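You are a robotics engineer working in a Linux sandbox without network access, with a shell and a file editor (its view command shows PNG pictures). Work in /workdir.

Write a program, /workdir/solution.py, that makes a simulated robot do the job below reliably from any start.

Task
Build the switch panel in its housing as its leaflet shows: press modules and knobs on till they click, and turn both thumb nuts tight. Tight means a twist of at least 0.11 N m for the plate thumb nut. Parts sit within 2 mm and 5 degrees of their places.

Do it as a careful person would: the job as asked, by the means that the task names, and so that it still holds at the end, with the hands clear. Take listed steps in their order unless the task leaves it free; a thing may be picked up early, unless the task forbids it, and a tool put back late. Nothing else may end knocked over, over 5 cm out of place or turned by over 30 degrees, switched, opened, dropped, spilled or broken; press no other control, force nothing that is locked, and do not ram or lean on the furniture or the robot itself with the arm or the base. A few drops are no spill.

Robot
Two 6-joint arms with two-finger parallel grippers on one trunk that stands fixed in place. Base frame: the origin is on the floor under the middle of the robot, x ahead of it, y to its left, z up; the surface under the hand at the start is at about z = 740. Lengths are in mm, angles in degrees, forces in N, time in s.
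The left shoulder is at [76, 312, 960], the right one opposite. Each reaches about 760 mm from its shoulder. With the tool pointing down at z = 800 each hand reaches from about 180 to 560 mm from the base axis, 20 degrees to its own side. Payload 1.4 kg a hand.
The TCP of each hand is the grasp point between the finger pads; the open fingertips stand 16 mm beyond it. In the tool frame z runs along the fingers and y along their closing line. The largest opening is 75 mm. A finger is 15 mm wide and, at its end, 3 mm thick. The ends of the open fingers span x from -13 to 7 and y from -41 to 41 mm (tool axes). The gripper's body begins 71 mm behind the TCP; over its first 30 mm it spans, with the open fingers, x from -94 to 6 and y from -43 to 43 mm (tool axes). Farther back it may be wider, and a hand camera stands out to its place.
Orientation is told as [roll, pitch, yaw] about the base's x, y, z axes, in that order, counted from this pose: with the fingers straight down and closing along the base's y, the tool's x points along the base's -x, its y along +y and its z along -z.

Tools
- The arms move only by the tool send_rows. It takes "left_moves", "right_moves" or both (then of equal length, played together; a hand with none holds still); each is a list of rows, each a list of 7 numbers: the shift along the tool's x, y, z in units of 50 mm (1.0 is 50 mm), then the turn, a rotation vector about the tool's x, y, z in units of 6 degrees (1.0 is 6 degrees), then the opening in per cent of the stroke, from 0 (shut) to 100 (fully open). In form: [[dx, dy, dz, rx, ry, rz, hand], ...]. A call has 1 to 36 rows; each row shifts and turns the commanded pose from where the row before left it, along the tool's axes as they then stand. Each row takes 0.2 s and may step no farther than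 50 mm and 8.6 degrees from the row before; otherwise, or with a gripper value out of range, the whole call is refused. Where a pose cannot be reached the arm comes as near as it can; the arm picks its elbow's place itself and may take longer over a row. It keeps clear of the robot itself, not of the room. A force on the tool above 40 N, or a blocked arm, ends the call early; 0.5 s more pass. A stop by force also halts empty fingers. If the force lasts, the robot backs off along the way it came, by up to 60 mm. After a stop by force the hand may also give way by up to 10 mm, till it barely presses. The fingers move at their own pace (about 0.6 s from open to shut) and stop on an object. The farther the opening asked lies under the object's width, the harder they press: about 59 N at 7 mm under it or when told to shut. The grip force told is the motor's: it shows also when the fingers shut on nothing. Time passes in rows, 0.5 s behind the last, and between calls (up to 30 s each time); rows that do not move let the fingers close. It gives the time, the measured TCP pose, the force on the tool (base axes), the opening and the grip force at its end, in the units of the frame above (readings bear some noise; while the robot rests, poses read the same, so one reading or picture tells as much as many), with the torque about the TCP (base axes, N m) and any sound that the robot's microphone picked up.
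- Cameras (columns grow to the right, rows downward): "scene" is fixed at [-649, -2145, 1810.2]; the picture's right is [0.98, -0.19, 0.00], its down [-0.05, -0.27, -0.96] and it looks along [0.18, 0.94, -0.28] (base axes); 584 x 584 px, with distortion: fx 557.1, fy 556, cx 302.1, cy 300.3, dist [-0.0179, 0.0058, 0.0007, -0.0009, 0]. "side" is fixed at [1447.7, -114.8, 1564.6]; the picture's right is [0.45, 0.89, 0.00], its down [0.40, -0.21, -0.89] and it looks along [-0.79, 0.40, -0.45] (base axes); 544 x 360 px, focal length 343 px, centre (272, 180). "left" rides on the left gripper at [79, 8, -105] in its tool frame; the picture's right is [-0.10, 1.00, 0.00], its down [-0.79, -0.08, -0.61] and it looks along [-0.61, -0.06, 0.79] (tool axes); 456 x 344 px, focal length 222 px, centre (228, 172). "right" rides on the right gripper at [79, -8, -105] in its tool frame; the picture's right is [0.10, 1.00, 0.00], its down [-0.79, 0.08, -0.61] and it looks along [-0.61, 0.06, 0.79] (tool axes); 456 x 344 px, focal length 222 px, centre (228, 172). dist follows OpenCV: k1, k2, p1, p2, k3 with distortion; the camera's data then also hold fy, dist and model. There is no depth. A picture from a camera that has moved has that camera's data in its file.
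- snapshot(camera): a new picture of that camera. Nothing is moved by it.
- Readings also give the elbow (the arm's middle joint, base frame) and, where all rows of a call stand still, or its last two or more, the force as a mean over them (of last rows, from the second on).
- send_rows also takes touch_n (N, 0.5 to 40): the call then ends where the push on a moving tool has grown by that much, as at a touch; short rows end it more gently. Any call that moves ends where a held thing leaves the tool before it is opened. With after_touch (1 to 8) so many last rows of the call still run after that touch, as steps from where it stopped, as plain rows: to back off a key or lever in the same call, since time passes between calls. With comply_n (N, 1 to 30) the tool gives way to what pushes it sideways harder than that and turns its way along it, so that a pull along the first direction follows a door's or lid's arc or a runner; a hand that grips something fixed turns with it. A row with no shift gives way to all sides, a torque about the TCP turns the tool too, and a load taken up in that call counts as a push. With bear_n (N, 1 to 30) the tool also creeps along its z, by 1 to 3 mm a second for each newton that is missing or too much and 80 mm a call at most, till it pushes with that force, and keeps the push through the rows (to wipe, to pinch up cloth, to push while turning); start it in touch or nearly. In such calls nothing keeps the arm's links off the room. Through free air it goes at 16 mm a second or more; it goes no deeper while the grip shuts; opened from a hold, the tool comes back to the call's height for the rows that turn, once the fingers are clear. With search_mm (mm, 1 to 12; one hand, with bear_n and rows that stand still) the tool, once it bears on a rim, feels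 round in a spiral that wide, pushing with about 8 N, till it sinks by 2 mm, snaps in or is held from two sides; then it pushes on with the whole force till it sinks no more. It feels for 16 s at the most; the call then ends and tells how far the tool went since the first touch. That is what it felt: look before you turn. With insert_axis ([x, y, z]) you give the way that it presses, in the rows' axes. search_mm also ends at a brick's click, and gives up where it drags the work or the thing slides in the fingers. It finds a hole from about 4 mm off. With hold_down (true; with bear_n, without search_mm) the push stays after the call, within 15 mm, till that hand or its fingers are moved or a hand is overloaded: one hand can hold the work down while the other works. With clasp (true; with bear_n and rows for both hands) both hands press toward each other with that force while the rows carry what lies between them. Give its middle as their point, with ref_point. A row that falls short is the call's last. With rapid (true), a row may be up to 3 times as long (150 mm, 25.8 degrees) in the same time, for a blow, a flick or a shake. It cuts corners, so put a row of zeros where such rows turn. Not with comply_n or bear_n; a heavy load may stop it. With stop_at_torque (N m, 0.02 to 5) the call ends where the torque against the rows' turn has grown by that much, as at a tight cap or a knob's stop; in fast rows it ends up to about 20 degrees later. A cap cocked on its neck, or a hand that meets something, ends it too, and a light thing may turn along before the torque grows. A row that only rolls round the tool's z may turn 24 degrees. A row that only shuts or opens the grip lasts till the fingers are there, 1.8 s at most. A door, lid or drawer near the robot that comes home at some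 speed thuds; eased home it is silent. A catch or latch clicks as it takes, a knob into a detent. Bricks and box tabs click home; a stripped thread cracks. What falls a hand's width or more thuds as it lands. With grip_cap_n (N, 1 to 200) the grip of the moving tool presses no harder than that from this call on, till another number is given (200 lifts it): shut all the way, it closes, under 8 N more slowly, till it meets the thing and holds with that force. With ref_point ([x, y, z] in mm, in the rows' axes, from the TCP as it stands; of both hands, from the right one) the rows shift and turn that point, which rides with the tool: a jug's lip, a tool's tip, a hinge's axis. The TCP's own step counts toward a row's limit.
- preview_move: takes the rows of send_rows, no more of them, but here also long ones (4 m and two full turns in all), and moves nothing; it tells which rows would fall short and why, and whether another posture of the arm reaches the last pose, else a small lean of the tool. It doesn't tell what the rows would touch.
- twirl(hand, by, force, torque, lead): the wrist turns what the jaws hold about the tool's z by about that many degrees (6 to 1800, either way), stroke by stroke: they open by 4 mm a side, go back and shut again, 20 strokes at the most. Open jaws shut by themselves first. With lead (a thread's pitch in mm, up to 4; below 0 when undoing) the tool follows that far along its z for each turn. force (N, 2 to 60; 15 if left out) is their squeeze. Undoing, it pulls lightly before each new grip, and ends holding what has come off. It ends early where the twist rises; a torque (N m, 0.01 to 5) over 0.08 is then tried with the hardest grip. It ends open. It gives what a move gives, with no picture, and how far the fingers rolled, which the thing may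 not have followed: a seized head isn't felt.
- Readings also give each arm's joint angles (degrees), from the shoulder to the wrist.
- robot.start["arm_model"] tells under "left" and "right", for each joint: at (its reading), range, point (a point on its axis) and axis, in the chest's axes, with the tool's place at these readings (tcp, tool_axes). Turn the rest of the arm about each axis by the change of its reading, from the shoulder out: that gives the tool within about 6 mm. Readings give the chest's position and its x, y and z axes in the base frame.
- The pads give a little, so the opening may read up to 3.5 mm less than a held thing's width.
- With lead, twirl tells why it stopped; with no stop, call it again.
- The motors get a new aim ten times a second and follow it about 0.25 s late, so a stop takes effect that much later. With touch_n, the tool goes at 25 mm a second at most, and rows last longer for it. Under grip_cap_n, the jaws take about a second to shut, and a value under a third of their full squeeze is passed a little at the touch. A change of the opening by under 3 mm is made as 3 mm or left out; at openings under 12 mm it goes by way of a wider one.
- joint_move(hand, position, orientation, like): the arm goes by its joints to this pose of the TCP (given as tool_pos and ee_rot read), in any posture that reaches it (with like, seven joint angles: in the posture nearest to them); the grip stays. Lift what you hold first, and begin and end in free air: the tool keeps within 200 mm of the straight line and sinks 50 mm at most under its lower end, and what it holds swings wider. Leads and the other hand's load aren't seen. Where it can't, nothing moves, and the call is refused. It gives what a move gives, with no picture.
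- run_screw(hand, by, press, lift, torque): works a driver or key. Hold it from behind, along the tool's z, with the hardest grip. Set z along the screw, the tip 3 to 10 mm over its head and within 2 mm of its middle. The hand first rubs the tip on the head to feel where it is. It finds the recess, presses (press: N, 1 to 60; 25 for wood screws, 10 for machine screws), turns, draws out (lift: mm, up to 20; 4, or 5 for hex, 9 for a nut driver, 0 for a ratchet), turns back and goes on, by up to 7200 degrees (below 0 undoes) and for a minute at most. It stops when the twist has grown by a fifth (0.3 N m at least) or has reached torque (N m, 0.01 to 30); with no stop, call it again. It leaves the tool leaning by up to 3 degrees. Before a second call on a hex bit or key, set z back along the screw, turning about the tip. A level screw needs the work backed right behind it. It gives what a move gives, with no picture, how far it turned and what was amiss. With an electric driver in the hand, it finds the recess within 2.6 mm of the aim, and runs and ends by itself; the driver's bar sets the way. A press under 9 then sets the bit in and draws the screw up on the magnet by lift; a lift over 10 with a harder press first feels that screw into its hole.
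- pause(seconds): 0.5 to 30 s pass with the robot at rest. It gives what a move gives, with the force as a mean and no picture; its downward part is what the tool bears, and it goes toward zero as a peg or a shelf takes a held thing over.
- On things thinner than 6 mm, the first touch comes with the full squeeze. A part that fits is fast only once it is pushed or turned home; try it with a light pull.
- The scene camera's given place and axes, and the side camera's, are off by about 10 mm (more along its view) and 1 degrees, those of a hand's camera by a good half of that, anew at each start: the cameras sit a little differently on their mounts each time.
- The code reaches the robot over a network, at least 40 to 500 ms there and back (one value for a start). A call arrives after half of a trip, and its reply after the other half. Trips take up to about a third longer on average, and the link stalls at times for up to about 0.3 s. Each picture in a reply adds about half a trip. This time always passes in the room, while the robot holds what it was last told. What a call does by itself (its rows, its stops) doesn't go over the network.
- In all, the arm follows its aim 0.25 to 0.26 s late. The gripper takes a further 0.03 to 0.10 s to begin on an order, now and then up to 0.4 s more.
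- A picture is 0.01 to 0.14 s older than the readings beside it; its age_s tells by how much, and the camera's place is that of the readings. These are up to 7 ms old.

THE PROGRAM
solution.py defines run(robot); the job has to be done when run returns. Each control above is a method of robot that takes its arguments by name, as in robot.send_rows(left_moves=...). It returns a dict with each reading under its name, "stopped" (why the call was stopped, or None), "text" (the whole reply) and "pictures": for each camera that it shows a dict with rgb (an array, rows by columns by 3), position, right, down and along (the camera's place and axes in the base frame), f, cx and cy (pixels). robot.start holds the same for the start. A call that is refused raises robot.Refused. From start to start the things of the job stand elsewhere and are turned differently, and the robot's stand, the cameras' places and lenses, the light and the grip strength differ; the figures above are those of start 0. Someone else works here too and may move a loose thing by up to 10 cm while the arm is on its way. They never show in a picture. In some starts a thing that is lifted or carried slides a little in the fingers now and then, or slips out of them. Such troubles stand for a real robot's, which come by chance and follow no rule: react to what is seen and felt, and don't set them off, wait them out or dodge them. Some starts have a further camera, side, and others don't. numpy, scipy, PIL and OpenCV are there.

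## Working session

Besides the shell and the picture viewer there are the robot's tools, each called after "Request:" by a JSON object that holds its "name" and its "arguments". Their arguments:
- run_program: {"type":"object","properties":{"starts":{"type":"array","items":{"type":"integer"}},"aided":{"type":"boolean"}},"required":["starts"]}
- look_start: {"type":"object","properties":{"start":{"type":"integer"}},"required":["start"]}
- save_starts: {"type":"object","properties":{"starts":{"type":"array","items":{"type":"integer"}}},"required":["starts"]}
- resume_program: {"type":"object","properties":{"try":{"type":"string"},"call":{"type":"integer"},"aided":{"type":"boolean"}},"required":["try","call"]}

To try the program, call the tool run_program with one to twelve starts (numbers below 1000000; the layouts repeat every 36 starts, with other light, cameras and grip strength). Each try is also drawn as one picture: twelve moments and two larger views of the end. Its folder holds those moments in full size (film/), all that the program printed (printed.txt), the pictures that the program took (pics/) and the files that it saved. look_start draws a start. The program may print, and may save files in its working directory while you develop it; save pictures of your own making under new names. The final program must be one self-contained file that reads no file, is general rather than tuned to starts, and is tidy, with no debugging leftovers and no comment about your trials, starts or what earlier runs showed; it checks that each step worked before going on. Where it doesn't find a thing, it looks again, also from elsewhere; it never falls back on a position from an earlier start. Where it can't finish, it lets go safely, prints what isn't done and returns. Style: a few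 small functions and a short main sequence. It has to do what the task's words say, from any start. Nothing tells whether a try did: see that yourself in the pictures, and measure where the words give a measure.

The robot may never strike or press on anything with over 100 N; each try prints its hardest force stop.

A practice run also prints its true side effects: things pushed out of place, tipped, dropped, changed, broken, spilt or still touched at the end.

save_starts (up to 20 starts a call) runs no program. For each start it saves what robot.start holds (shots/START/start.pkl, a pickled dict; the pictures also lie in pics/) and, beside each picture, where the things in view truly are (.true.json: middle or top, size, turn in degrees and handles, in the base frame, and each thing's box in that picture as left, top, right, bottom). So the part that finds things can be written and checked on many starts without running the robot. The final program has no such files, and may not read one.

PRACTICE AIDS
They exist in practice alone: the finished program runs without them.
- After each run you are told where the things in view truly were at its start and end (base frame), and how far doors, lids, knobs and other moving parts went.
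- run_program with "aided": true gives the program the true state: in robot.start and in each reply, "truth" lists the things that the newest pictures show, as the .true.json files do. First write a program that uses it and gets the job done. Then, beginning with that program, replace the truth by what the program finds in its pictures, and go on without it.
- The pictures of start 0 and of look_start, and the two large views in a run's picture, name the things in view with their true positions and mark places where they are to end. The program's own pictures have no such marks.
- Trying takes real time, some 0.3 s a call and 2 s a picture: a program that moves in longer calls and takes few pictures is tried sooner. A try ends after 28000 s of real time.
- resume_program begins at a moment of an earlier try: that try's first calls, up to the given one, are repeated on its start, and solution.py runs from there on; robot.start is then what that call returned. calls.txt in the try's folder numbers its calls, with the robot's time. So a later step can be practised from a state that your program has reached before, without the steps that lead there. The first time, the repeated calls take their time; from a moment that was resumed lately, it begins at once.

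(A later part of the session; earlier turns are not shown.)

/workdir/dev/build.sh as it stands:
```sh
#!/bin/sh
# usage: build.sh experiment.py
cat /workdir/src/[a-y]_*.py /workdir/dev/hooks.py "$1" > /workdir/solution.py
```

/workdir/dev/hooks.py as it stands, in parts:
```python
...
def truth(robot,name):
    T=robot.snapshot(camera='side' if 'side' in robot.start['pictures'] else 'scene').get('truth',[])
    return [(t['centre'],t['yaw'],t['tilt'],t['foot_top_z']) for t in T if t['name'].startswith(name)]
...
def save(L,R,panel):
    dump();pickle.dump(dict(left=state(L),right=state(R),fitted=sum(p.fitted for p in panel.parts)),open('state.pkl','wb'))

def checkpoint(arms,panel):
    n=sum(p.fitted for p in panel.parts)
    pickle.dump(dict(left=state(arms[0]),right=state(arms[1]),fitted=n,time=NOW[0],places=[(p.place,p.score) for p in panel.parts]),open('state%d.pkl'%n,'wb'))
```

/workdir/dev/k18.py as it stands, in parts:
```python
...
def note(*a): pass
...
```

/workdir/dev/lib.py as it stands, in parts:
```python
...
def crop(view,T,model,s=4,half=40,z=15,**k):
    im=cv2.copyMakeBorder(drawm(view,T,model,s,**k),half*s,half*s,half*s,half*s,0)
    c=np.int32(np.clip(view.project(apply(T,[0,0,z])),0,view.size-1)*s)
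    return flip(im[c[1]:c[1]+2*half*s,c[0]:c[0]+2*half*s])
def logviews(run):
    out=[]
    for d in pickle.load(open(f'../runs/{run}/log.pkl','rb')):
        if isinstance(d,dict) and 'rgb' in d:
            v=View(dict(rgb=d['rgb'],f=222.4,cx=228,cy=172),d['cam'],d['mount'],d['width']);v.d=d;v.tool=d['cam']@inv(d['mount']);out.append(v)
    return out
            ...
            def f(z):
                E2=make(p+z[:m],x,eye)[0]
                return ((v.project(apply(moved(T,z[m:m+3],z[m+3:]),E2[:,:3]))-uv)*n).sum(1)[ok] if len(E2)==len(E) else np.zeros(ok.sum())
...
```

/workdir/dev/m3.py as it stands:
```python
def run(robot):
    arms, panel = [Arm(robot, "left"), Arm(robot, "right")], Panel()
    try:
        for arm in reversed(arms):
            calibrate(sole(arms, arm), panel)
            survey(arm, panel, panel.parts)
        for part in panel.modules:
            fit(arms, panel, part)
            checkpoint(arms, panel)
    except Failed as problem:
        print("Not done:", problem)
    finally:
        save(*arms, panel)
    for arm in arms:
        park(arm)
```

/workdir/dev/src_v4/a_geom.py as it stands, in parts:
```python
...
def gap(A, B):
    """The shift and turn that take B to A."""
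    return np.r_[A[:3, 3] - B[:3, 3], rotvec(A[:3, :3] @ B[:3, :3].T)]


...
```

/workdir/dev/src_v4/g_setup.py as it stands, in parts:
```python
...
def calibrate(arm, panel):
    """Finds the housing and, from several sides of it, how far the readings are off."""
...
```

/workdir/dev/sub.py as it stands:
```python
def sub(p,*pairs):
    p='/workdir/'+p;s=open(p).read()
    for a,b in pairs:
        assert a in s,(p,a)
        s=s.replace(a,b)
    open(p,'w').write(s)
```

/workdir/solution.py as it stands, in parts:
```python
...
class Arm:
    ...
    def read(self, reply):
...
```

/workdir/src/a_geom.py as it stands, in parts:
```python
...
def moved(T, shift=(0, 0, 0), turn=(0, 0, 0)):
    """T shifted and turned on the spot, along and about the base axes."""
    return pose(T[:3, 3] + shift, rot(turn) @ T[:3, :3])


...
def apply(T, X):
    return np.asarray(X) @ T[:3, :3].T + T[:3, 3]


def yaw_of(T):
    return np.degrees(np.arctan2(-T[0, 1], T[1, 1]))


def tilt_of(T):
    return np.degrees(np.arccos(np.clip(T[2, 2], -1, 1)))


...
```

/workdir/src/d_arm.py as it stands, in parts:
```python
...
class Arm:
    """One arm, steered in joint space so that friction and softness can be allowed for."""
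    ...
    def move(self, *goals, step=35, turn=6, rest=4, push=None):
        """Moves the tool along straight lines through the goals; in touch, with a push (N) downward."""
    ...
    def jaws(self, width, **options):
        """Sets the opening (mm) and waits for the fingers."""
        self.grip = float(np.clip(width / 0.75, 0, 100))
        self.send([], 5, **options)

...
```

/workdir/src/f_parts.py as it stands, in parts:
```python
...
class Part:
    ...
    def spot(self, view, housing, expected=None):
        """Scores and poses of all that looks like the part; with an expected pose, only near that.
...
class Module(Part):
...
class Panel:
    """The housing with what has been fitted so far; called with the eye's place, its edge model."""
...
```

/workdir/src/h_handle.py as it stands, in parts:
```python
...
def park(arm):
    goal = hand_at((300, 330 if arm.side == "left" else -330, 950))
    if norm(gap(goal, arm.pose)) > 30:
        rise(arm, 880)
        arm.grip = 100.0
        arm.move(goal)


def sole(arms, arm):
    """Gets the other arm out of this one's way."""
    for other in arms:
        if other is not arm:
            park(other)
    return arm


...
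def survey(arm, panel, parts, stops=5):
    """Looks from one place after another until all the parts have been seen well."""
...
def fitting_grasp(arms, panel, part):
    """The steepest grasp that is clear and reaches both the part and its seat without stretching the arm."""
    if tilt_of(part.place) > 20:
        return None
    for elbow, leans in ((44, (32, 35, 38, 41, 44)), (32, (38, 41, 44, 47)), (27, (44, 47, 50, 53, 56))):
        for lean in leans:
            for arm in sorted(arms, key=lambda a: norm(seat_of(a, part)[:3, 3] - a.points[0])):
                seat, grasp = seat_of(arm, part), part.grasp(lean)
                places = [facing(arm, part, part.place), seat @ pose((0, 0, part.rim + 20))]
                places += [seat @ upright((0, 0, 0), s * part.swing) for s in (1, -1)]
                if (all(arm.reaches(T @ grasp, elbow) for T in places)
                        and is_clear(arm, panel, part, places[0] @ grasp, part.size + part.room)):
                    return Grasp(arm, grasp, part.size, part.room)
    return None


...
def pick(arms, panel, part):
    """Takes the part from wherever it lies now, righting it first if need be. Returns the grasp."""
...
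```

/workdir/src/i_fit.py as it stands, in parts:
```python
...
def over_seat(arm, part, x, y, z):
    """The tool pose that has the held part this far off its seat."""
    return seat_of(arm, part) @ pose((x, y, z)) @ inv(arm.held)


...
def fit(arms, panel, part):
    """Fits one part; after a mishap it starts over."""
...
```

```bash
cd /workdir/dev; python - <<'E'
from sub import sub
sub('src/h_handle.py',('(27, (44, 47, 50, 53, 56))):','(24, (44, 47, 50, 53, 56))):'))
E
python k18.py | awk '$1==25||$1==3||$1==29||$1==4'; cat > k19.py <<'E'
from lib import *
V=logviews('031_start1010');m=Module('blue');m.dropped=True;ims=[]
for k in range(16,len(V)):
    v=V[k];t0=time.time();F=sorted(m.spot(v,v.d['housing']),key=lambda f:-f[0])
    if F:
        print(k,'%.1fs'%(time.time()-t0),[(round(s,2),round(tilt_of(T)),round(yaw_of(T)),np.int32(apply(T,(0,0,20))).tolist()) for s,T in F[:3]])
        ims.append(crop(v,F[0][1],m,3,42))
ims=ims[:14];ims+=[0*ims[0]]*(14-len(ims))
cv2.imwrite('../v/a.png',np.vstack([np.hstack(ims[:7]),np.hstack(ims[7:])]))
E
python k19.py | sed 's/np.float64//g'
```

```text
 3  r47 l44 l47 l35 l32 l32 r44 l35 r41 r35 r44 l41 0.8
 4  l32 l32 l32 l32 l32 l32 r44 l32 l32 l32 l32 l32 0.2
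25  l44 l41 l38 l32 l32 l32 r53 l32 l44 l35 l41 l38 0.6
29  l44 l41 l38 l32 l32 l32 r53 l32 l44 l35 l41 l38 0.6
16 0.4s [((0.81), 82, 49, [340, 55, 760]), ((0.46), 85, 91, [341, 55, 753]), ((0.41), 0, 11, [341, 53, 761])]
18 0.9s [((0.39), 82, -48, [345, 47, 761]), ((0.29), 82, -96, [409, -163, 759]), ((0.27), 85, -68, [416, -184, 750])]
19 0.5s [((0.86), 82, 49, [339, 54, 758]), ((0.44), 0, 83, [343, 43, 756]), ((0.39), 85, 95, [341, 53, 753])]
20 0.6s [((0.75), 82, 47, [340, 55, 763]), ((0.43), 0, -131, [344, 55, 754]), ((0.35), 85, 66, [345, 52, 744])]
22 1.5s [((0.67), 83, 51, [340, 58, 760]), ((0.43), 0, 72, [344, 61, 753]), ((0.4), 85, 80, [348, 61, 746])]
23 1.3s [((0.56), 82, 49, [342, 62, 758]), ((0.43), 0, -109, [343, 56, 765]), ((0.42), 85, -131, [339, 71, 745])]
24 1.3s [((0.73), 82, 51, [340, 56, 763]), ((0.46), 0, 52, [339, 55, 758]), ((0.34), 0, -47, [419, -164, 755])]
26 0.9s [((0.79), 82, 50, [340, 61, 759]), ((0.47), 0, 67, [343, 58, 759]), ((0.43), 85, -121, [334, 62, 752])]
27 1.4s [((0.64), 82, 49, [340, 60, 763]), ((0.46), 0, 178, [335, 77, 754]), ((0.44), 85, 176, [336, 74, 754])]
28 0.4s [((0.88), 82, 49, [340, 56, 760]), ((0.47), 0, 48, [340, 53, 761]), ((0.42), 85, -127, [341, 48, 746])]
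30 0.9s [((0.3), 82, -97, [409, -160, 761]), ((0.28), 85, 80, [420, -177, 755]), ((0.26), 0, 82, [411, -170, 761])]
31 0.5s [((0.9), 82, 49, [338, 54, 758]), ((0.45), 85, 61, [339, 41, 747]), ((0.41), 0, -94, [344, 44, 756])]
32 0.5s [((0.77), 82, 49, [340, 55, 760]), ((0.42), 85, 141, [347, 52, 755]), ((0.41), 0, 48, [346, 54, 750])]
34 1.4s [((0.67), 83, 50, [341, 58, 759]), ((0.52), 0, -129, [342, 62, 755]), ((0.39), 85, 69, [342, 65, 745])]
35 1.0s [((0.64), 82, 49, [342, 62, 759]), ((0.49), 0, -129, [341, 67, 755]), ((0.42), 85, -125, [339, 77, 741])]
36 1.2s [((0.76), 82, 50, [340, 56, 762]), ((0.45), 0, -132, [342, 55, 755]), ((0.37), 0, -48, [416, -160, 761])]
38 0.8s [((0.81), 82, 50, [341, 61, 759]), ((0.5), 85, 68, [341, 59, 755]), ((0.41), 0, -128, [339, 61, 760])]
39 1.7s [((0.78), 82, 49, [337, 56, 764]), ((0.36), 85, 42, [350, 57, 762]), ((0.35), 0, 46, [337, 56, 765])]
40 0.4s [((0.86), 82, 49, [339, 55, 760]), ((0.39), 0, -169, [340, 53, 760]), ((0.37), 85, -134, [341, 46, 746])]
42 0.8s [((0.38), 85, 60, [345, 40, 752]), ((0.31), 82, -11, [352, 53, 763]), ((0.28), 85, -69, [417, -186, 749])]
43 0.5s [((0.94), 82, 49, [339, 54, 759]), ((0.39), 85, 7, [340, 34, 746]), ((0.38), 0, -82, [342, 65, 759])]
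44 0.6s [((0.77), 82, 49, [341, 55, 759]), ((0.42), 85, 141, [348, 52, 753]), ((0.4), 0, 49, [338, 49, 757])]
46 1.3s [((0.67), 83, 50, [340, 58, 759]), ((0.45), 85, 67, [342, 66, 744]), ((0.38), 0, -122, [336, 55, 760])]
47 1.0s [((0.62), 82, 49, [342, 63, 757]), ((0.49), 0, 55, [340, 64, 759]), ((0.41), 85, 131, [339, 78, 749])]
48 1.3s [((0.76), 82, 50, [341, 56, 762]), ((0.48), 0, 49, [343, 55, 753]), ((0.34), 0, -48, [418, -160, 759])]
50 0.9s [((0.86), 82, 49, [341, 63, 757]), ((0.44), 85, -131, [340, 73, 749]), ((0.41), 0, 76, [347, 73, 755])]
```

View /workdir/v/a.png

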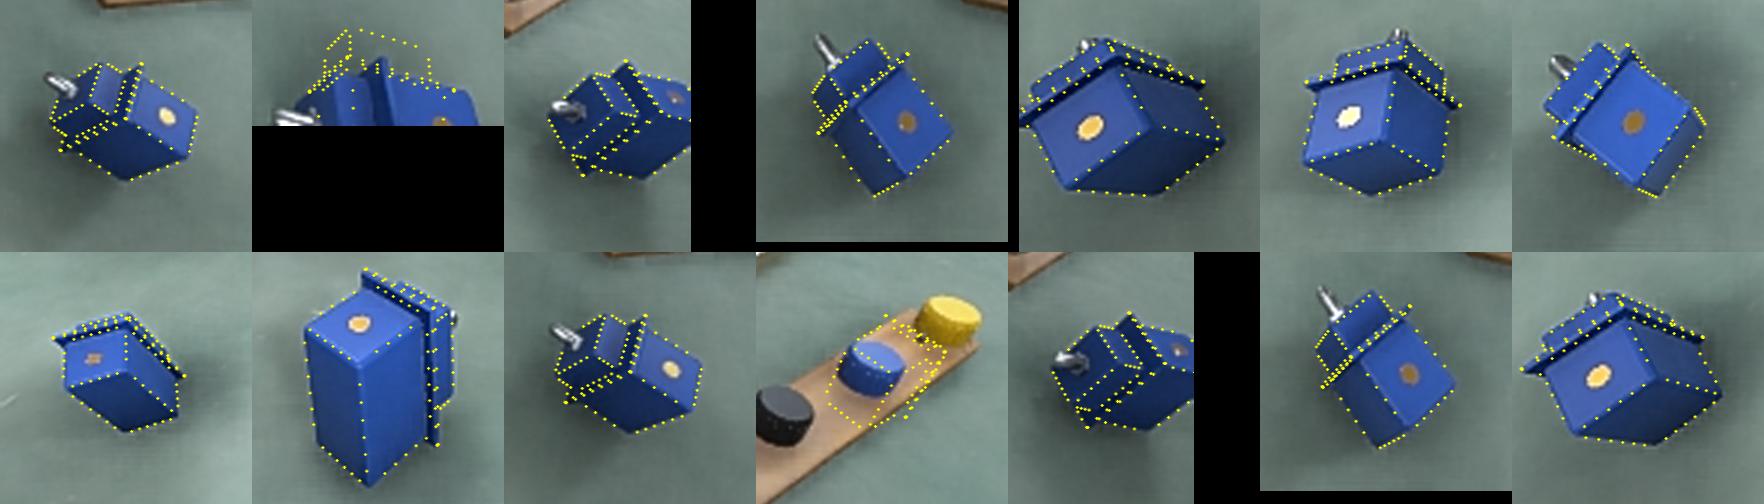

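```bash
cd /workdir; sh dev/build.sh dev/m3.py; python -c "import ast;ast.parse(open('solution.py').read())"
```

```text
(no output)
```

Request:
{"name": "run_program", "arguments": {"starts": [1010,1014]}}

```text
start 1010: the program ran to its end; ended at 424 s after 235 calls; force stops 0; side effects: none; picture: runs/035_start1010/film.png
truly, at the start (base frame, mm): brass cover plate middle [590.0, -185.0, 760.0], turned -90.0 degrees; black dimmer module middle [614.0, 240.0, 764.0], turned -70.0 degrees; white switch module middle [535.0, 180.0, 760.0], turned -99.0 degrees; blue dimmer module middle [420.0, 104.0, 764.0], turned -126.0 degrees; red switch module middle [619.0, 177.0, 760.0], turned -59.0 degrees; yellow dimmer module middle [466.0, 181.0, 764.0], turned -114.0 degrees; green switch module middle [445.0, 244.0, 760.0], turned -81.0 degrees; plate thumb nut middle [425.0, -6.0, 755.0], turned -90.0 degrees; plate thumb nut middle [430.0, -41.0, 755.0], turned -88.0 degrees; black dimmer knob middle [430.0, -98.0, 756.0], turned -89.0 degrees; blue dimmer knob middle [425.0, -162.0, 756.0], turned -90.0 degrees; yellow dimmer knob middle [423.0, -230.0, 756.0], turned -87.0 degrees; water pipe leaflet middle [420.0, 696.0, 873.0], turned 180.0 degrees
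truly, at the end (base frame, mm): brass cover plate middle [590.0, -185.0, 760.0], turned -90.0 degrees; black dimmer module middle [594.0, 61.0, 783.0], turned -90.0 degrees; white switch module middle [594.0, 30.0, 779.0], turned -90.0 degrees; blue dimmer module middle [594.0, -1.0, 783.0], turned -90.0 degrees; red switch module middle [526.0, 61.0, 779.0], turned -90.0 degrees; yellow dimmer module middle [526.0, 30.0, 783.0], turned -90.0 degrees; green switch module middle [526.0, -1.0, 779.0], turned -90.0 degrees; plate thumb nut middle [425.0, -6.0, 755.0], turned -90.0 degrees; plate thumb nut middle [430.0, -41.0, 755.0], turned -88.0 degrees; black dimmer knob middle [430.0, -98.0, 756.0], turned -89.0 degrees; blue dimmer knob middle [425.0, -162.0, 756.0], turned -90.0 degrees; yellow dimmer knob middle [423.0, -230.0, 756.0], turned -87.0 degrees; copper lock lever middle [415.0, -530.0, 757.0], turned -90.0 degrees; black lock lever middle [470.0, -530.0, 757.0], turned -90.0 degrees; brass lock lever middle [525.0, -530.0, 757.0], turned -90.0 degrees; dead bolt middle [600.0, -506.0, 748.0], turned -90.0 degrees

start 1014: the program ran to its end; ended at 412 s after 263 calls; force stops 0; side effects: none; picture: runs/035_start1014/film.png
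truly, at the start (base frame, mm): brass cover plate middle [590.0, -185.0, 760.0], turned -90.0 degrees; black dimmer module middle [638.0, 179.0, 764.0], turned -78.0 degrees; white switch module middle [332.0, 222.0, 760.0], turned -91.0 degrees; blue dimmer module middle [548.0, 243.0, 764.0], turned -68.0 degrees; red switch module middle [658.0, 258.0, 760.0], turned -102.0 degrees; yellow dimmer module middle [513.0, 176.0, 764.0], turned -108.0 degrees; green switch module middle [362.0, 129.0, 760.0], turned -88.0 degrees; plate thumb nut middle [431.0, -18.0, 755.0], turned -83.0 degrees; plate thumb nut middle [432.0, -67.0, 755.0], turned -82.0 degrees; black dimmer knob middle [425.0, -110.0, 756.0], turned -90.0 degrees; blue dimmer knob middle [425.0, -162.0, 756.0], turned -90.0 degrees; yellow dimmer knob middle [429.0, -227.0, 756.0], turned -90.0 degrees; water pipe leaflet middle [420.0, 696.0, 873.0], turned 180.0 degrees
truly, at the end (base frame, mm): brass cover plate middle [590.0, -185.0, 760.0], turned -90.0 degrees; black dimmer module middle [594.0, 61.0, 783.0], turned -90.0 degrees; white switch module middle [594.0, 30.0, 779.0], turned -90.0 degrees; blue dimmer module middle [594.0, -1.0, 783.0], turned -89.0 degrees; red switch module middle [526.0, 61.0, 779.0], turned -90.0 degrees; yellow dimmer module middle [526.0, 30.0, 783.0], turned -90.0 degrees; green switch module middle [526.0, -1.0, 779.0], turned -90.0 degrees; plate thumb nut middle [431.0, -18.0, 755.0], turned -83.0 degrees; plate thumb nut middle [432.0, -67.0, 755.0], turned -82.0 degrees; black dimmer knob middle [425.0, -110.0, 756.0], turned -90.0 degrees; blue dimmer knob middle [425.0, -162.0, 756.0], turned -90.0 degrees; yellow dimmer knob middle [429.0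, -227.0, 756.0], turned -90.0 degrees; copper lock lever middle [415.0, -530.0, 757.0], turned -90.0 degrees; black lock lever middle [470.0, -530.0, 757.0], turned -90.0 degrees; brass lock lever middle [525.0, -530.0, 757.0], turned -90.0 degrees; dead bolt middle [600.0, -506.0, 748.0], turned -90.0 degrees
```

```bash
cd /workdir; sed -n 18,62p runs/035_start1010/notes.txt | cut -c1-150; python dev/odd.py 035; grep -c SLID runs/035*/notes.txt; grep -A12 righting runs/035_start1014/notes.txt | cut -c1-150
```

```text
  72  13 spot 65 0.35 [4.6 -1.8 1.4 -0. -0. -1.2] 0.00
  74  14 spot 30 0.32 [-0.6 -0.1 -1.1 0. -0. 0.4] 0.00
  81  14 down 1 [-0.6 -1. 1.9 0.2 0.8 -0.4] tilt 38.00
  84  15 spot 0 0.41 [-0.6 -0.3 -0.1 0. -0. -0.3] 0.00
  90  15 settle 3
  92  15 shut left 20.10
  98  16 measure 0.89 [-0.6 -0.5 0.1 -0. -0.1 0.1] 0.95 [0.8 3.6 0.8 -0. -0.1 0.4] off [-2.6 0.2 35.8 0. 1. -0.6]
 103  17 measure 0.90 [-0.3 0. 0.2 0. -0. 0. ] 0.97 [0.5 -0.1 1.2 -0.1 -0.3 0.1] off [2.1 -1.2 30.7 -0.4 -0.1 0. ]
 103  17 settled 0.50 0.00 1 0 [2.1 -1.2 30.7 -0.4 -0.1 0. ]
 105  17  landed [0.4 -0.3 1.3 -0.2 0.2 0. ]
 106  17  stir 0 [-0.8 0.4 -6. 0.1 0.7 0. ]
 109  17  press 8 [-0.6 -0.9 4.4 0.1 -0.1 -0.3] [3. -3.5 8.3] set()
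 110  17  press 13 [-1.2 -0.5 1.7 0.1 -0.1 -0.3] [-0.1 -0.9 12.2] set()
 112  17   ['heard: snap']
 112  17  press 18 [-3.1 0.3 -7.1 0.4 0.4 -0.5] [-0.4 -0.6 14.7] {'snap'}
 117  17 pressed -7.09 [0.1 -0.5 0. 0.2 -0.4 -0.3] {'snap'}
 122  17 ===== white module
 126  18 spot 65 0.31 [1.3 -7.3 1.9 0.1 0.3 -1. ] 0.31
 129  19 spot 30 0.22 [-0.3 0.9 -1. -0. 0. 0.6] 0.31
 135  19 down 1 [-1.2 -0.1 -0.3 0.2 1. -0.2] tilt 35.00
 135  20 spot 0 0.33 [-0.6 0.5 -0.1 -0. 0. 0.2] 0.31
 138  20 settle 1
 140  20 shut left 20.10
 146  21 measure 0.83 [-0.8 0. -0.1 0. 0. 0. ] 0.93 [-0.6 0.8 -2. 0. -0. -0.2] off [-0.3 0.8 39.4 -0.3 0.4 -0.2]
 150  22 measure 0.83 [-0.4 -0.1 0.3 -0. 0. 0. ] 0.89 [-0.9 -1.9 0.1 0.1 -0.1 -0. ] off [2.3 0.4 29.6 -0.4 -0.2 -0. ]
 152  22 settled 0.50 0.00 1 1 [1.5 -0.3 29.6 -0.4 -0.1 0. ]
 154  22  landed [1. -0.1 3.8 -0.4 -0.1 0. ]
 155  22  stir 0 [-1. 0.7 -8.6 0. 0.9 0.1]
 158  22  press 8 [-0.5 -0.8 6.9 0. -0. 0.1] [5.6 -3.1 10. ] set()
 160  22  press 13 [-1. -0.6 4.5 0.2 0. -0.1] [0.8 -0.4 13.1] set()
 161  22   ['heard: snap']
 161  22  press 18 [-2.9 0.1 -4.3 0.3 0.3 -0.2] [-4.4 3.1 15.7] {'snap'}
 166  22 pressed -4.31 [-0.1 -0.8 2.2 0.1 -0.4 -0.1] {'snap'}
 171  22 ===== black module
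 175  23 spot 65 0.39 [1.3 -4.8 2.7 -0.1 0.1 -1. ] 0.11
 178  24 spot 30 0.38 [-0.7 1.8 -1.2 -0. 0. 0. ] 0.11
 185  24 down 1 [0.1 -1.5 2.3 0.1 0.3 -0.1] tilt 32.00
 188  25 spot 0 0.37 [-0.7 0.3 0.1 -0. 0. -0. ] 0.11
 191  25 settle 1
 193  25 shut left 20.00
 199  26 measure 0.84 [0.3 0.3 -0.7 0.1 -0.2 0. ] 0.87 [0.9 2.1 -0.5 0.1 -0.1 0.1] off [0.5 2.1 36.3 0.4 0.4 0.2]
 205  27 measure 0.84 [0.3 0.1 -0.1 0.1 -0.1 -0. ] 0.80 [0.8 -0.7 2.5 0.1 -0.2 0. ] off [3.2 -0.9 29.2 -0.2 0. -0.3]
 214  27 settled 0.50 0.00 2 5 [2.2 -0.8 30.2 -0.4 0.1 0. ]
 215  27  landed [1.1 -0.3 1.5 -0.2 0.4 0. ]
 216  27  stir 0 [-1.6 0.4 -10.6 0.1 1.4 -0.1]
035_start1010 t=414
035_start1014 t=403
     193 v30 black module spot 30 0.35 [-80.5, 44.2]
runs/035_start1010/notes.txt:0
runs/035_start1014/notes.txt:0
 113  20 righting left 23 0.00 -1.75 -> [426.2 272.3 740. ] 0.12 0.00
 118  21 spot 65 0.36 [1.7 -3.3 -0.9 -0.1 0.1 -0.4] 0.12
 120  22 spot 30 0.37 [1.1 -0. -1.5 -0. 0. -0. ] 0.12
 126  22 down 1 [1.3 0.6 1.8 0.4 0.7 0. ] tilt 9.90
 126  23 spot 0 0.33 [0.4 0.3 -1. 0. -0. 0.1] 0.12
 128  23 settle 1
 129  23 shut left 26.00
 145  24 spot 65 0.31 [2.2 0.8 1.2 -0. -0. 1.6] 0.12
 147  25 spot 30 0.31 [0.3 -0.3 -0.4 -0. 0. 0.6] 0.12
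 154  25 down 2 [0.6 -0.5 1.4 0.2 0.9 0.2] tilt 38.00
 154  26 spot 0 0.31 [0.2 0.1 -0.4 0. -0. -0.1] 0.12
 156  26 settle 1
 158  26 shut left 20.00
--
 348  45 righting left 43 0.00 71.00 -> [511.8 348.9 740. ] 0.08 90.00
 353  46 spot 65 0.40 [13.5 -7.7 -5.1 -0. -0.1 -83.9] 0.08
 357  47 spot 65 0.36 [2.6 4.4 1.5 0. 0. 1.3] 0.08
 360  48 spot 30 0.36 [-1.1 -0.1 -0.6 0. -0. -0.2] 0.08
 365  48 down 1 [0.9 0.5 3.2 0.2 0.2 -0.2] tilt 32.00
 366  49 spot 0 0.35 [-0.7 -0.2 0.2 -0. 0. 0.2] 0.08
 375  49 settle 6
 377  49 shut left 20.00
 383  50 measure 0.84 [0.3 0.1 0.3 0. -0. -0. ] 0.81 [1.5 2.3 -0.1 -0. 0.1 0.2] off [-2. -1.6 40.5 -0.4 0.4 -0.6]
 388  51 measure 0.83 [-0.3 -0.1 0.2 0.1 -0.1 0.1] 0.82 [-0. -0.2 0.2 0.1 -0. 0.1] off [3. -1.3 32.2 -0.4 -0.3 0.4]
 391  51 settled 0.50 0.00 2 2 [2. -0.6 29.3 -0.2 -0.1 0.3]
 392  51  landed [0.5 0.3 -0.8 0.1 0.4 0.3]
 393  51  stir 0 [-0.7 0.1 -6.7 0.3 0.8 0.2]
```

```bash
cd /workdir; cat > dev/m4.py <<'E'
def drop(arms,panel,part,f):
    g=pick(arms,panel,part);arm=g.arm
    goal=over_seat(arm,part,-25,0,part.rim+40);d=gap(goal,arm.pose)
    arm.move(moved(arm.pose,d[:3]*f,d[3:]*f))
    arm.held,arm.weight=None,0;arm.grip=min(100.,(part.size+6)/.75)
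    arm.move(moved(arm.pose,rng.normal(size=3)*[15,15,0]+[0,0,10],rng.normal(size=3)*4));arm.jaws(75)
    part.score,part.dropped=0,True
    note('DROPPED',part.name,f,(inv(arm.housing)@arm.pose)[:3,3],truth(arm.robot,part.colour if part.colour!='steel' else 'plate'))
def run(robot):
    global rng
    rng=np.random.default_rng(int(abs(robot.start['left_tool_pos'][0])*10))
    arms, panel = [Arm(robot, "left"), Arm(robot, "right")], Panel()
    try:
        for arm in reversed(arms):
            calibrate(sole(arms, arm), panel)
            survey(arm, panel, panel.parts)
        for part in panel.modules:
            try:
                drop(arms,panel,part,rng.uniform(0,1)**1.5)
                fit(arms, panel, part)
            except Failed as p: note('FAILED',p)
            checkpoint(arms, panel)
    finally:
        save(*arms, panel)
    for arm in arms:
        park(arm)
E
sh dev/build.sh dev/m4.py
```

```text
(no output)
```

Request:
{"name": "run_program", "arguments": {"starts": [1010,1015,1016,1018], "aided": true}}

```text
start 1010: the program ran to its end; ended at 1785 s after 832 calls; force stops 0; side effects: none; picture: runs/036_start1010/film.png
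truly, at the start (base frame, mm): brass cover plate middle [590.0, -185.0, 760.0], turned -90.0 degrees; black dimmer module middle [614.0, 240.0, 764.0], turned -70.0 degrees; white switch module middle [535.0, 180.0, 760.0], turned -99.0 degrees; blue dimmer module middle [420.0, 104.0, 764.0], turned -126.0 degrees; red switch module middle [619.0, 177.0, 760.0], turned -59.0 degrees; yellow dimmer module middle [466.0, 181.0, 764.0], turned -114.0 degrees; green switch module middle [445.0, 244.0, 760.0], turned -81.0 degrees; plate thumb nut middle [425.0, -6.0, 755.0], turned -90.0 degrees; plate thumb nut middle [430.0, -41.0, 755.0], turned -88.0 degrees; black dimmer knob middle [430.0, -98.0, 756.0], turned -89.0 degrees; blue dimmer knob middle [425.0, -162.0, 756.0], turned -90.0 degrees; yellow dimmer knob middle [423.0, -230.0, 756.0], turned -87.0 degrees; water pipe leaflet middle [420.0, 696.0, 873.0], turned 180.0 degrees
truly, at the end (base frame, mm): brass cover plate middle [590.0, -185.0, 760.0], turned -90.0 degrees; black dimmer module middle [594.0, 61.0, 783.0], turned -89.0 degrees; white switch module middle [599.0, 151.0, 760.0], turned 15.0 degrees; blue dimmer module middle [526.0, 70.0, 795.0], turned -90.0 degrees; red switch module middle [638.0, 183.0, 760.0], turned -57.0 degrees; yellow dimmer module middle [526.0, 30.0, 783.0], turned -90.0 degrees; green switch module middle [526.0, -1.0, 779.0], turned -90.0 degrees; plate thumb nut middle [425.0, -6.0, 755.0], turned -90.0 degrees; plate thumb nut middle [430.0, -41.0, 755.0], turned -88.0 degrees; black dimmer knob middle [430.0, -98.0, 756.0], turned -89.0 degrees; blue dimmer knob middle [425.0, -162.0, 756.0], turned -90.0 degrees; yellow dimmer knob middle [423.0, -230.0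, 756.0], turned -87.0 degrees; copper lock lever middle [415.0, -530.0, 757.0], turned -90.0 degrees; black lock lever middle [470.0, -530.0, 757.0], turned -90.0 degrees; brass lock lever middle [525.0, -530.0, 757.0], turned -90.0 degrees; dead bolt middle [600.0, -506.0, 748.0], turned -90.0 degrees

start 1015: the program ran to its end; ended at 1394 s after 734 calls; force stops 0; side effects: none; picture: runs/036_start1015/film.png
truly, at the start (base frame, mm): brass cover plate middle [590.0, -185.0, 760.0], turned -90.0 degrees; black dimmer module middle [543.0, 224.0, 764.0], turned -87.0 degrees; white switch module middle [369.0, 218.0, 760.0], turned -100.0 degrees; blue dimmer module middle [383.0, 112.0, 764.0], turned -76.0 degrees; red switch module middle [695.0, 259.0, 760.0], turned -73.0 degrees; yellow dimmer module middle [470.0, 172.0, 764.0], turned -129.0 degrees; green switch module middle [584.0, 169.0, 760.0], turned -81.0 degrees; plate thumb nut middle [421.0, -18.0, 755.0], turned -81.0 degrees; plate thumb nut middle [425.0, -58.0, 755.0], turned -90.0 degrees; black dimmer knob middle [425.0, -110.0, 756.0], turned -90.0 degrees; blue dimmer knob middle [425.0, -162.0, 756.0], turned -90.0 degrees; yellow dimmer knob middle [431.0, -226.0, 756.0], turned -82.0 degrees; water pipe leaflet middle [420.0, 696.0, 873.0], turned 180.0 degrees
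truly, at the end (base frame, mm): brass cover plate middle [590.0, -185.0, 760.0], turned -90.0 degrees; black dimmer module middle [594.0, 61.0, 783.0], turned -90.0 degrees; white switch module middle [594.0, 29.0, 779.0], turned -90.0 degrees; blue dimmer module middle [385.0, 147.0, 753.0], turned -67.0 degrees; red switch module middle [526.0, 61.0, 779.0], turned -90.0 degrees; yellow dimmer module middle [501.0, 358.0, 753.0], turned 0.0 degrees; green switch module middle [526.0, -1.0, 779.0], turned -90.0 degrees; plate thumb nut middle [421.0, -18.0, 755.0], turned -81.0 degrees; plate thumb nut middle [425.0, -58.0, 755.0], turned -90.0 degrees; black dimmer knob middle [425.0, -110.0, 756.0], turned -90.0 degrees; blue dimmer knob middle [425.0, -162.0, 756.0], turned -90.0 degrees; yellow dimmer knob middle [431.0, -226.0, 756.0], turned -82.0 degrees; copper lock lever middle [415.0, -530.0, 757.0], turned -90.0 degrees; black lock lever middle [470.0, -530.0, 757.0], turned -90.0 degrees; brass lock lever middle [525.0, -530.0, 757.0], turned -90.0 degrees; dead bolt middle [600.0, -506.0, 748.0], turned -90.0 degrees

start 1016: the program ran to its end; ended at 1452 s after 728 calls; force stops 0; side effects: none; picture: runs/036_start1016/film.png
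truly, at the start (base frame, mm): brass cover plate middle [590.0, -185.0, 760.0], turned -90.0 degrees; black dimmer module middle [603.0, 240.0, 764.0], turned -61.0 degrees; white switch module middle [389.0, 275.0, 760.0], turned -108.0 degrees; blue dimmer module middle [459.0, 118.0, 764.0], turned -62.0 degrees; red switch module middle [630.0, 336.0, 760.0], turned -112.0 degrees; yellow dimmer module middle [562.0, 153.0, 764.0], turned -105.0 degrees; green switch module middle [453.0, 209.0, 760.0], turned -100.0 degrees; plate thumb nut middle [427.0, -20.0, 755.0], turned -90.0 degrees; plate thumb nut middle [433.0, -66.0, 755.0], turned -93.0 degrees; black dimmer knob middle [425.0, -110.0, 756.0], turned -90.0 degrees; blue dimmer knob middle [420.0, -175.0, 756.0], turned -92.0 degrees; yellow dimmer knob middle [425.0, -214.0, 756.0], turned -90.0 degrees; water pipe leaflet middle [420.0, 696.0, 873.0], turned 180.0 degrees
truly, at the end (base frame, mm): brass cover plate middle [590.0, -185.0, 760.0], turned -90.0 degrees; black dimmer module middle [592.0, 132.0, 764.0], turned -69.0 degrees; white switch module middle [594.0, 30.0, 779.0], turned -89.0 degrees; blue dimmer module middle [594.0, -1.0, 783.0], turned -90.0 degrees; red switch module middle [604.0, 214.0, 753.0], turned -112.0 degrees; yellow dimmer module middle [488.0, 183.0, 753.0], turned 1.0 degrees; green switch module middle [526.0, -1.0, 779.0], turned -90.0 degrees; plate thumb nut middle [427.0, -20.0, 755.0], turned -90.0 degrees; plate thumb nut middle [433.0, -66.0, 755.0], turned -93.0 degrees; black dimmer knob middle [425.0, -110.0, 756.0], turned -90.0 degrees; blue dimmer knob middle [420.0, -175.0, 756.0], turned -92.0 degrees; yellow dimmer knob middle [425.0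, -214.0, 756.0], turned -90.0 degrees; copper lock lever middle [415.0, -530.0, 757.0], turned -90.0 degrees; black lock lever middle [470.0, -530.0, 757.0], turned -90.0 degrees; brass lock lever middle [525.0, -530.0, 757.0], turned -90.0 degrees; dead bolt middle [600.0, -506.0, 748.0], turned -90.0 degrees

start 1018: the program ran to its end; ended at 2127 s after 1202 calls; force stops 22, the hardest at 329 N; side effects: none; picture: runs/036_start1018/film.png
truly, at the start (base frame, mm): brass cover plate middle [590.0, -185.0, 760.0], turned -90.0 degrees; black dimmer module middle [597.0, 219.0, 764.0], turned -78.0 degrees; white switch module middle [481.0, 294.0, 760.0], turned -65.0 degrees; blue dimmer module middle [401.0, 112.0, 764.0], turned -60.0 degrees; red switch module middle [554.0, 325.0, 760.0], turned -93.0 degrees; yellow dimmer module middle [516.0, 145.0, 764.0], turned -65.0 degrees; green switch module middle [489.0, 210.0, 760.0], turned -72.0 degrees; plate thumb nut middle [425.0, -6.0, 755.0], turned -90.0 degrees; plate thumb nut middle [421.0, -43.0, 755.0], turned -91.0 degrees; black dimmer knob middle [423.0, -94.0, 756.0], turned -87.0 degrees; blue dimmer knob middle [420.0, -147.0, 756.0], turned -87.0 degrees; yellow dimmer knob middle [425.0, -214.0, 756.0], turned -90.0 degrees; water pipe leaflet middle [420.0, 696.0, 873.0], turned 180.0 degrees
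truly, at the end (base frame, mm): brass cover plate middle [590.0, -185.0, 760.0], turned -90.0 degrees; black dimmer module middle [463.0, 200.0, 753.0], turned -54.0 degrees; white switch module middle [594.0, 30.0, 779.0], turned -90.0 degrees; blue dimmer module middle [555.0, -9.0, 795.0], turned -55.0 degrees; red switch module middle [526.0, 61.0, 779.0], turned -90.0 degrees; yellow dimmer module middle [455.0, 148.0, 764.0], turned -15.0 degrees; green switch module middle [256.0, 5.0, 760.0], turned -53.0 degrees; plate thumb nut middle [422.0, 5.0, 757.0], turned 20.0 degrees; plate thumb nut middle [421.0, -43.0, 755.0], turned -91.0 degrees; black dimmer knob middle [423.0, -94.0, 756.0], turned -87.0 degrees; blue dimmer knob middle [420.0, -147.0, 756.0], turned -87.0 degrees; yellow dimmer knob middle [425.0, -214.0, 756.0], turned -90.0 degrees; copper lock lever middle [415.0, -530.0, 757.0], turned -90.0 degrees; black lock lever middle [470.0, -530.0, 757.0], turned -90.0 degrees; dead bolt middle [600.0, -506.0, 748.0], turned -90.0 degrees; water pipe leaflet middle [420.0, 696.0, 873.0], turned 180.0 degrees
```

```bash
cd /workdir; for r in 1010 1015; do echo == $r; awk '/DROPPED/{p=1} p' runs/036_start$r/notes.txt | grep -E "DROPPED|FAILED|STOP|righting|survey|pressed|SLIP|shut" | cut -c1-150 | sed 's/module//' ; done
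```

```text
== 1010
  96  15 DROPPED blue  0.83 [-27.3 -13.4 96.1] [([530.0, 4.0, 795.0], -83.0, 85, [779.0, 811.0]), ([425.0, -162.0, 756.0], -90.0, 0, [748.0, 765
 100  16 survey blue  0.11 [-39.8 1.5 11. ] 8.49 85.00
 103  17 survey blue  0.19 [-29.3 1.4 8.5] -4.51 85.00
 107  18 survey blue  0.26 [-30.1 -1.7 10.3] -6.09 85.00
 116  20 survey blue  0.26 [-30.8 -2.2 9.9] -7.31 85.00
 136  24 survey blue  0.42 [-28.2 -1.4 10.7] -5.67 85.00
 136  24 righting left 43 85.00 -5.67 -> [514.8 359.3 751.3] 85.00 -90.00
 168  27 survey blue  0.07 [-9.5 15.5 -24.5] 9.42 82.20
 178  29 survey blue  0.34 [-30.5 12.1 9.8] 2.35 85.00
 178  29 righting left 43 85.00 2.35 -> [479.3 359.3 751.3] 85.00 90.00
 237  34 survey blue  0.01 [-8.6 -11.7 -21.1] 83.58 82.20
 241  35 survey blue  0.03 [-50.6 9.7 14.8] 60.32 85.00
 288  45 righting left 43 85.00 60.32 -> [478.4 359.3 751.3] 85.00 90.00
 306  48 survey blue  0.04 [-15.7 -9.9 -20.2] 82.84 82.20
 319  51 survey blue  0.15 [-17.9 -16.2 -22.1] -16.45 82.20
 357  59 FAILED the blue  lies where no hand can take it
 378  62 shut left 20.00
 387  62 DROPPED white  0.86 [15.8 12.7 92. ] [([611.0, 87.0, 797.0], 147.0, 78, [779.0, 814.0])]
 401  65 survey white  0.06 [-29.3 52.5 -5.9] -179.43 180.00
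 444  72 survey white  0.09 [-70.7 -56.7 46.7] -179.25 180.00
 455  74 survey white  0.20 [139.8 -155.4 2.4] -84.35 180.00
 460  75 righting right 43 180.00 -84.35 -> [502.3 -298.6 780.5] 180.00 -90.00
 472  77 survey white  0.01 [50.6 -49.7 0.7] -178.83 180.00
 478  78 survey white  0.05 [-41.6 55. -0.5] 90.32 180.00
 513  85 survey white  0.06 [-61.6 -40.1 44. ] -179.73 180.00
 538  89 righting right 43 180.00 -179.73 -> [497. -298.6 780.5] 180.00 90.00
 569  93 survey white  0.06 [69.5 -46.9 45.1] 151.03 180.00
 627 103 righting right 43 180.00 151.03 -> [501.7 -298.6 780.5] 180.00 90.00
 653 107 survey white  0.06 [-69.8 -56.5 45.2] -179.67 180.00
 710 117 righting right 43 180.00 -179.67 -> [483. -298.6 755.7] 95.00 -90.00
 726 119 survey white  0.04 [74. -59.3 -31.6] 9.53 85.00
 796 131 FAILED the white  lies where no hand can take it
 819 134 shut left 20.00
 828 134 DROPPED black  0.34 [32.3 169.1 100.9] [([491.0, 151.0, 765.0], -27.0, 6, [740.0, 791.0]), ([430.0, -98.0, 756.0], -89.0, 0, [748.0, 76
 832 135 survey black  0.04 [-71.7 120.6 -42.1] 60.33 0.00
 844 137 survey black  0.08 [-68.5 120.9 -43.1] 63.29 0.00
 859 139 survey black  0.18 [-70.9 121.2 -42.2] 60.56 0.00
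 886 143 survey black  0.22 [-69.8 123.1 -40.6] 62.90 0.00
 967 150 shut left 20.20
1013 153 STOP stopped in row 4 (left hand): the arm was blocked; the commanded pose is now the measured one [-7. 5.1 3.2]
1017 153 pressed -3.78 [-1.4 -1.4 -2.5 0. 0.3 -0.1] {'snap'}
1041 156 shut left 20.10
1050 156 DROPPED green  0.51 [-102.7 65.9 97.9] [([554.0, 176.0, 753.0], -177.0, 85, [738.0, 768.0])]
1053 157 survey green  0.39 [-25.2 145. -38.6] -87.71 85.33
1053 157 righting left 43 85.33 -87.71 -> [397. 320.2 751.3] 85.00 -90.00
1079 160 shut left 47.10
1095 160 righting left 43 85.32 -90.51 -> [419.3 320.2 742. ] 10.00 -90.00
1137 163 shut left 47.00
1189 166 shut left 20.10
1299 169 pressed -6.42 [0.5 1.5 -0.5 1.4 -0.8 0.2] {'snap'}
1324 172 shut left 20.10
1332 172 DROPPED yellow  0.10 [-129.6 159.5 96.9] [([400.0, 129.0, 753.0], -153.0, 85, [738.0, 769.0]), ([423.0, -230.0, 756.0], -87.0, 0, [748.
1335 173 survey yellow  0.36 [-140.7 113.6 -34. ] -63.73 84.94
1335 173 righting left 43 84.94 -63.73 -> [502.1 259.1 740. ] 0.00 90.00
1365 176 shut left 47.10
1421 179 shut left 20.00
1497 182 pressed -3.82 [0.8 0.3 2.1 -0. -0.2 -0.3] {'snap'}
1526 186 survey red  0.15 [76.9 153.1 -44.6] 32.74 0.08
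1553 190 survey red  0.20 [77.2 152.8 -45.4] 33.16 0.08
1582 195 survey red  0.32 [79.7 155.2 -45.4] 34.26 0.08
1616 200 survey red  0.25 [78.2 156.1 -44.5] 33.25 0.08
1655 205 survey red  0.29 [79.7 156. -44.9] 33.10 0.08
1681 210 survey red  0.34 [78.1 155.9 -44.1] 34.24 0.08
1704 214 survey red  0.15 [76.2 152.9 -44.6] 35.60 0.08
1729 219 survey red  0.24 [78.4 155.8 -44.7] 33.39 0.08
1758 224 survey red  0.23 [78.9 155.7 -43.7] 33.58 0.08
1779 227 FAILED the red  could not be picked up
== 1015
  93  18 DROPPED blue  0.05 [-176. 84. 100.5] [([385.0, 147.0, 753.0], -67.0, 85, [738.0, 769.0]), ([425.0, -162.0, 756.0], -90.0, 0, [748.0, 76
  99  19 survey blue  0.48 [-167.8 94.4 -35.4] 23.08 85.00
  99  19 righting left 43 85.00 23.08 -> [428.9 341.8 742.9] 15.00 90.00
 116  22 survey blue  0.41 [-167.4 96.9 -35.1] 23.65 85.00
 116  22 righting left 43 85.00 23.65 -> [428.9 341.8 742.9] 15.00 90.00
 134  25 survey blue  0.46 [-167.5 97.2 -34.8] 23.65 85.00
 134  25 righting left 43 85.00 23.65 -> [428.9 341.8 742.9] 15.00 90.00
 155  28 survey blue  0.46 [-167.2 96.9 -35.3] 23.42 85.00
 155  28 righting left 43 85.00 23.42 -> [428.9 341.8 742.9] 15.00 90.00
 172  31 survey blue  0.40 [-167.3 97.1 -35.4] 23.74 85.00
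 172  31 righting left 43 85.00 23.74 -> [428.9 341.8 742.9] 15.00 90.00
 189  34 survey blue  0.44 [-167.2 96.8 -35.8] 23.43 85.00
 189  34 righting left 43 85.00 23.43 -> [428.9 341.8 742.9] 15.00 90.00
 207  37 survey blue  0.42 [-167.2 97.3 -35.6] 23.88 85.00
 207  37 righting left 43 85.00 23.88 -> [428.9 341.8 742.9] 15.00 90.00
 227  40 survey blue  0.40 [-167.6 97.1 -34.8] 23.65 85.00
 227  40 righting left 43 85.00 23.65 -> [428.9 341.8 742.9] 15.00 90.00
 245  43 survey blue  0.41 [-167.1 97.1 -35.3] 23.85 85.00
 245  43 righting left 43 85.00 23.85 -> [428.9 341.8 742.9] 15.00 90.00
 262  46 survey blue  0.46 [-167.3 97.5 -35.1] 23.60 85.00
 262  46 righting left 43 85.00 23.60 -> [428.9 341.8 742.9] 15.00 90.00
 275  48 FAILED the blue  could not be picked up
 291  51 shut left 19.90
 300  51 DROPPED white  0.50 [-101.7 72.8 98.3] [([457.0, 107.0, 753.0], -44.0, 85, [738.0, 768.0])]
 302  52 survey white  0.32 [-122. 91.1 -31.7] 47.36 85.00
 302  52 righting left 43 85.00 47.36 -> [408.9 301.8 751.3] 85.00 90.00
 334  55 shut left 47.20
 347  55 righting left 43 85.00 90.13 -> [429.6 301.8 742.9] 15.00 90.00
 369  58 shut left 47.20
 417  61 shut left 19.90
 445  63 pressed -5.73 [0.4 0.3 -0.2 0.9 -0.6 0. ] {'snap'}
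 470  66 shut left 19.90
 478  66 DROPPED black  0.02 [-23.1 203.9 102.4] [([542.0, 222.0, 764.0], -87.0, 0, [740.0, 789.0]), ([425.0, -110.0, 756.0], -90.0, 0, [748.0, 
 481  67 survey black  0.22 [-23.1 189.7 -46.1] 2.84 0.41
 486  68 survey black  0.31 [-21.4 193.9 -44. ] 1.35 0.41
 518  71 shut left 19.90
 541  73 pressed -3.60 [0.1 -1. 1.5 -0.2 -0. 0.1] {'snap'}
 565  76 shut left 19.90
 572  76 DROPPED green  0.11 [-7.1 96.4 104.9] [([572.0, 146.0, 760.0], -83.0, 0, [740.0, 781.0])]
 575  77 survey green  0.32 [8.8 111.8 -45. ] 5.84 0.17
 602  80 shut left 19.90
 629  82 pressed -3.60 [1.5 0.2 0.9 0.1 -0.5 0.1] {'snap'}
 651  85 shut left 19.90
 658  85 DROPPED yellow  0.18 [-107.3 111.1 97.7] [([460.0, 183.0, 753.0], -56.0, 85, [738.0, 769.0]), ([431.0, -226.0, 756.0], -82.0, 0, [748.0
 661  86 survey yellow  0.47 [-89.5 133.6 -33.8] 33.82 84.96
 661  86 righting left 43 84.96 33.82 -> [528. 361.9 751.3] 85.00 90.00
 686  89 shut left 47.20
 700  89 righting left 43 85.00 89.56 -> [528. 361.9 751.3] 85.00 90.00
 721  92 shut left 47.20
 723  92 SLIPPED
 733  94 survey yellow  0.37 [-51.8 328.1 -32.9] 83.63 85.00
 733  94 righting left 43 85.00 83.63 -> [528. 361.9 751.3] 85.00 90.00
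 755  97 shut left 47.20
 773  97 righting left 43 85.00 89.27 -> [528. 361.9 751.3] 85.00 90.00
 795 100 shut left 47.20
 808 100 righting left 43 85.00 89.56 -> [528. 361.9 751.3] 85.00 90.00
 831 103 shut left 47.20
 845 103 righting left 43 85.00 89.50 -> [528. 361.9 751.3] 85.00 90.00
 867 106 shut left 47.20
 881 106 righting left 43 85.00 89.54 -> [528. 361.9 751.3] 85.00 90.00
 903 109 shut left 46.90
 916 109 righting left 43 85.00 89.23 -> [528. 361.9 751.3] 85.00 90.00
 936 112 shut left 47.20
 948 112 righting left 43 85.00 89.53 -> [528. 361.9 751.3] 85.00 90.00
 967 115 shut left 47.20
 980 115 righting left 43 85.00 89.51 -> [528. 361.9 751.3] 85.00 90.00
1000 118 shut left 47.20
1012 118 righting left 43 85.00 89.40 -> [528. 361.9 751.3] 85.00 90.00
1031 121 shut left 47.20
1045 121 righting left 43 85.00 89.50 -> [528. 361.9 751.3] 85.00 90.00
1068 124 shut left 46.90
1080 124 FAILED the yellow  could not be picked up
1098 127 shut left 25.50
1117 130 shut left 19.90
1127 130 DROPPED red  0.91 [-30.5 46.9 94.7] [([562.0, 68.0, 803.0], -28.0, 176, [781.0, 825.0])]
1132 132 survey red  0.23 [-1.7 41.8 41. ] -122.80 179.95
1136 133 survey red  0.36 [2.6 35. 36.7] 59.81 179.95
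1136 133 righting left 43 179.95 59.81 -> [449.5 202. 780.5] 180.00 90.00
1166 136 shut left 48.60
1170 136 righting left 43 179.95 55.24 -> [449.5 202. 780.5] 180.00 90.00
1197 139 shut left 47.20
1211 139 righting left 23 179.95 90.25 -> [433.8 202. 766.2] 95.00 0.00
1237 142 shut left 26.20
1255 142 righting left 23 82.30 0.35 -> [428. 202. 760.5] 82.31 -0.00
1278 145 shut left 25.90
1290 145 righting left 23 82.20 0.25 -> [447.8 202. 746.1] 17.20 0.00
1314 148 shut left 26.20
1355 151 shut left 19.90
1384 153 pressed -2.99 [0.7 -1. 1. -0.1 -0.1 -0.1] {'snap'}
```

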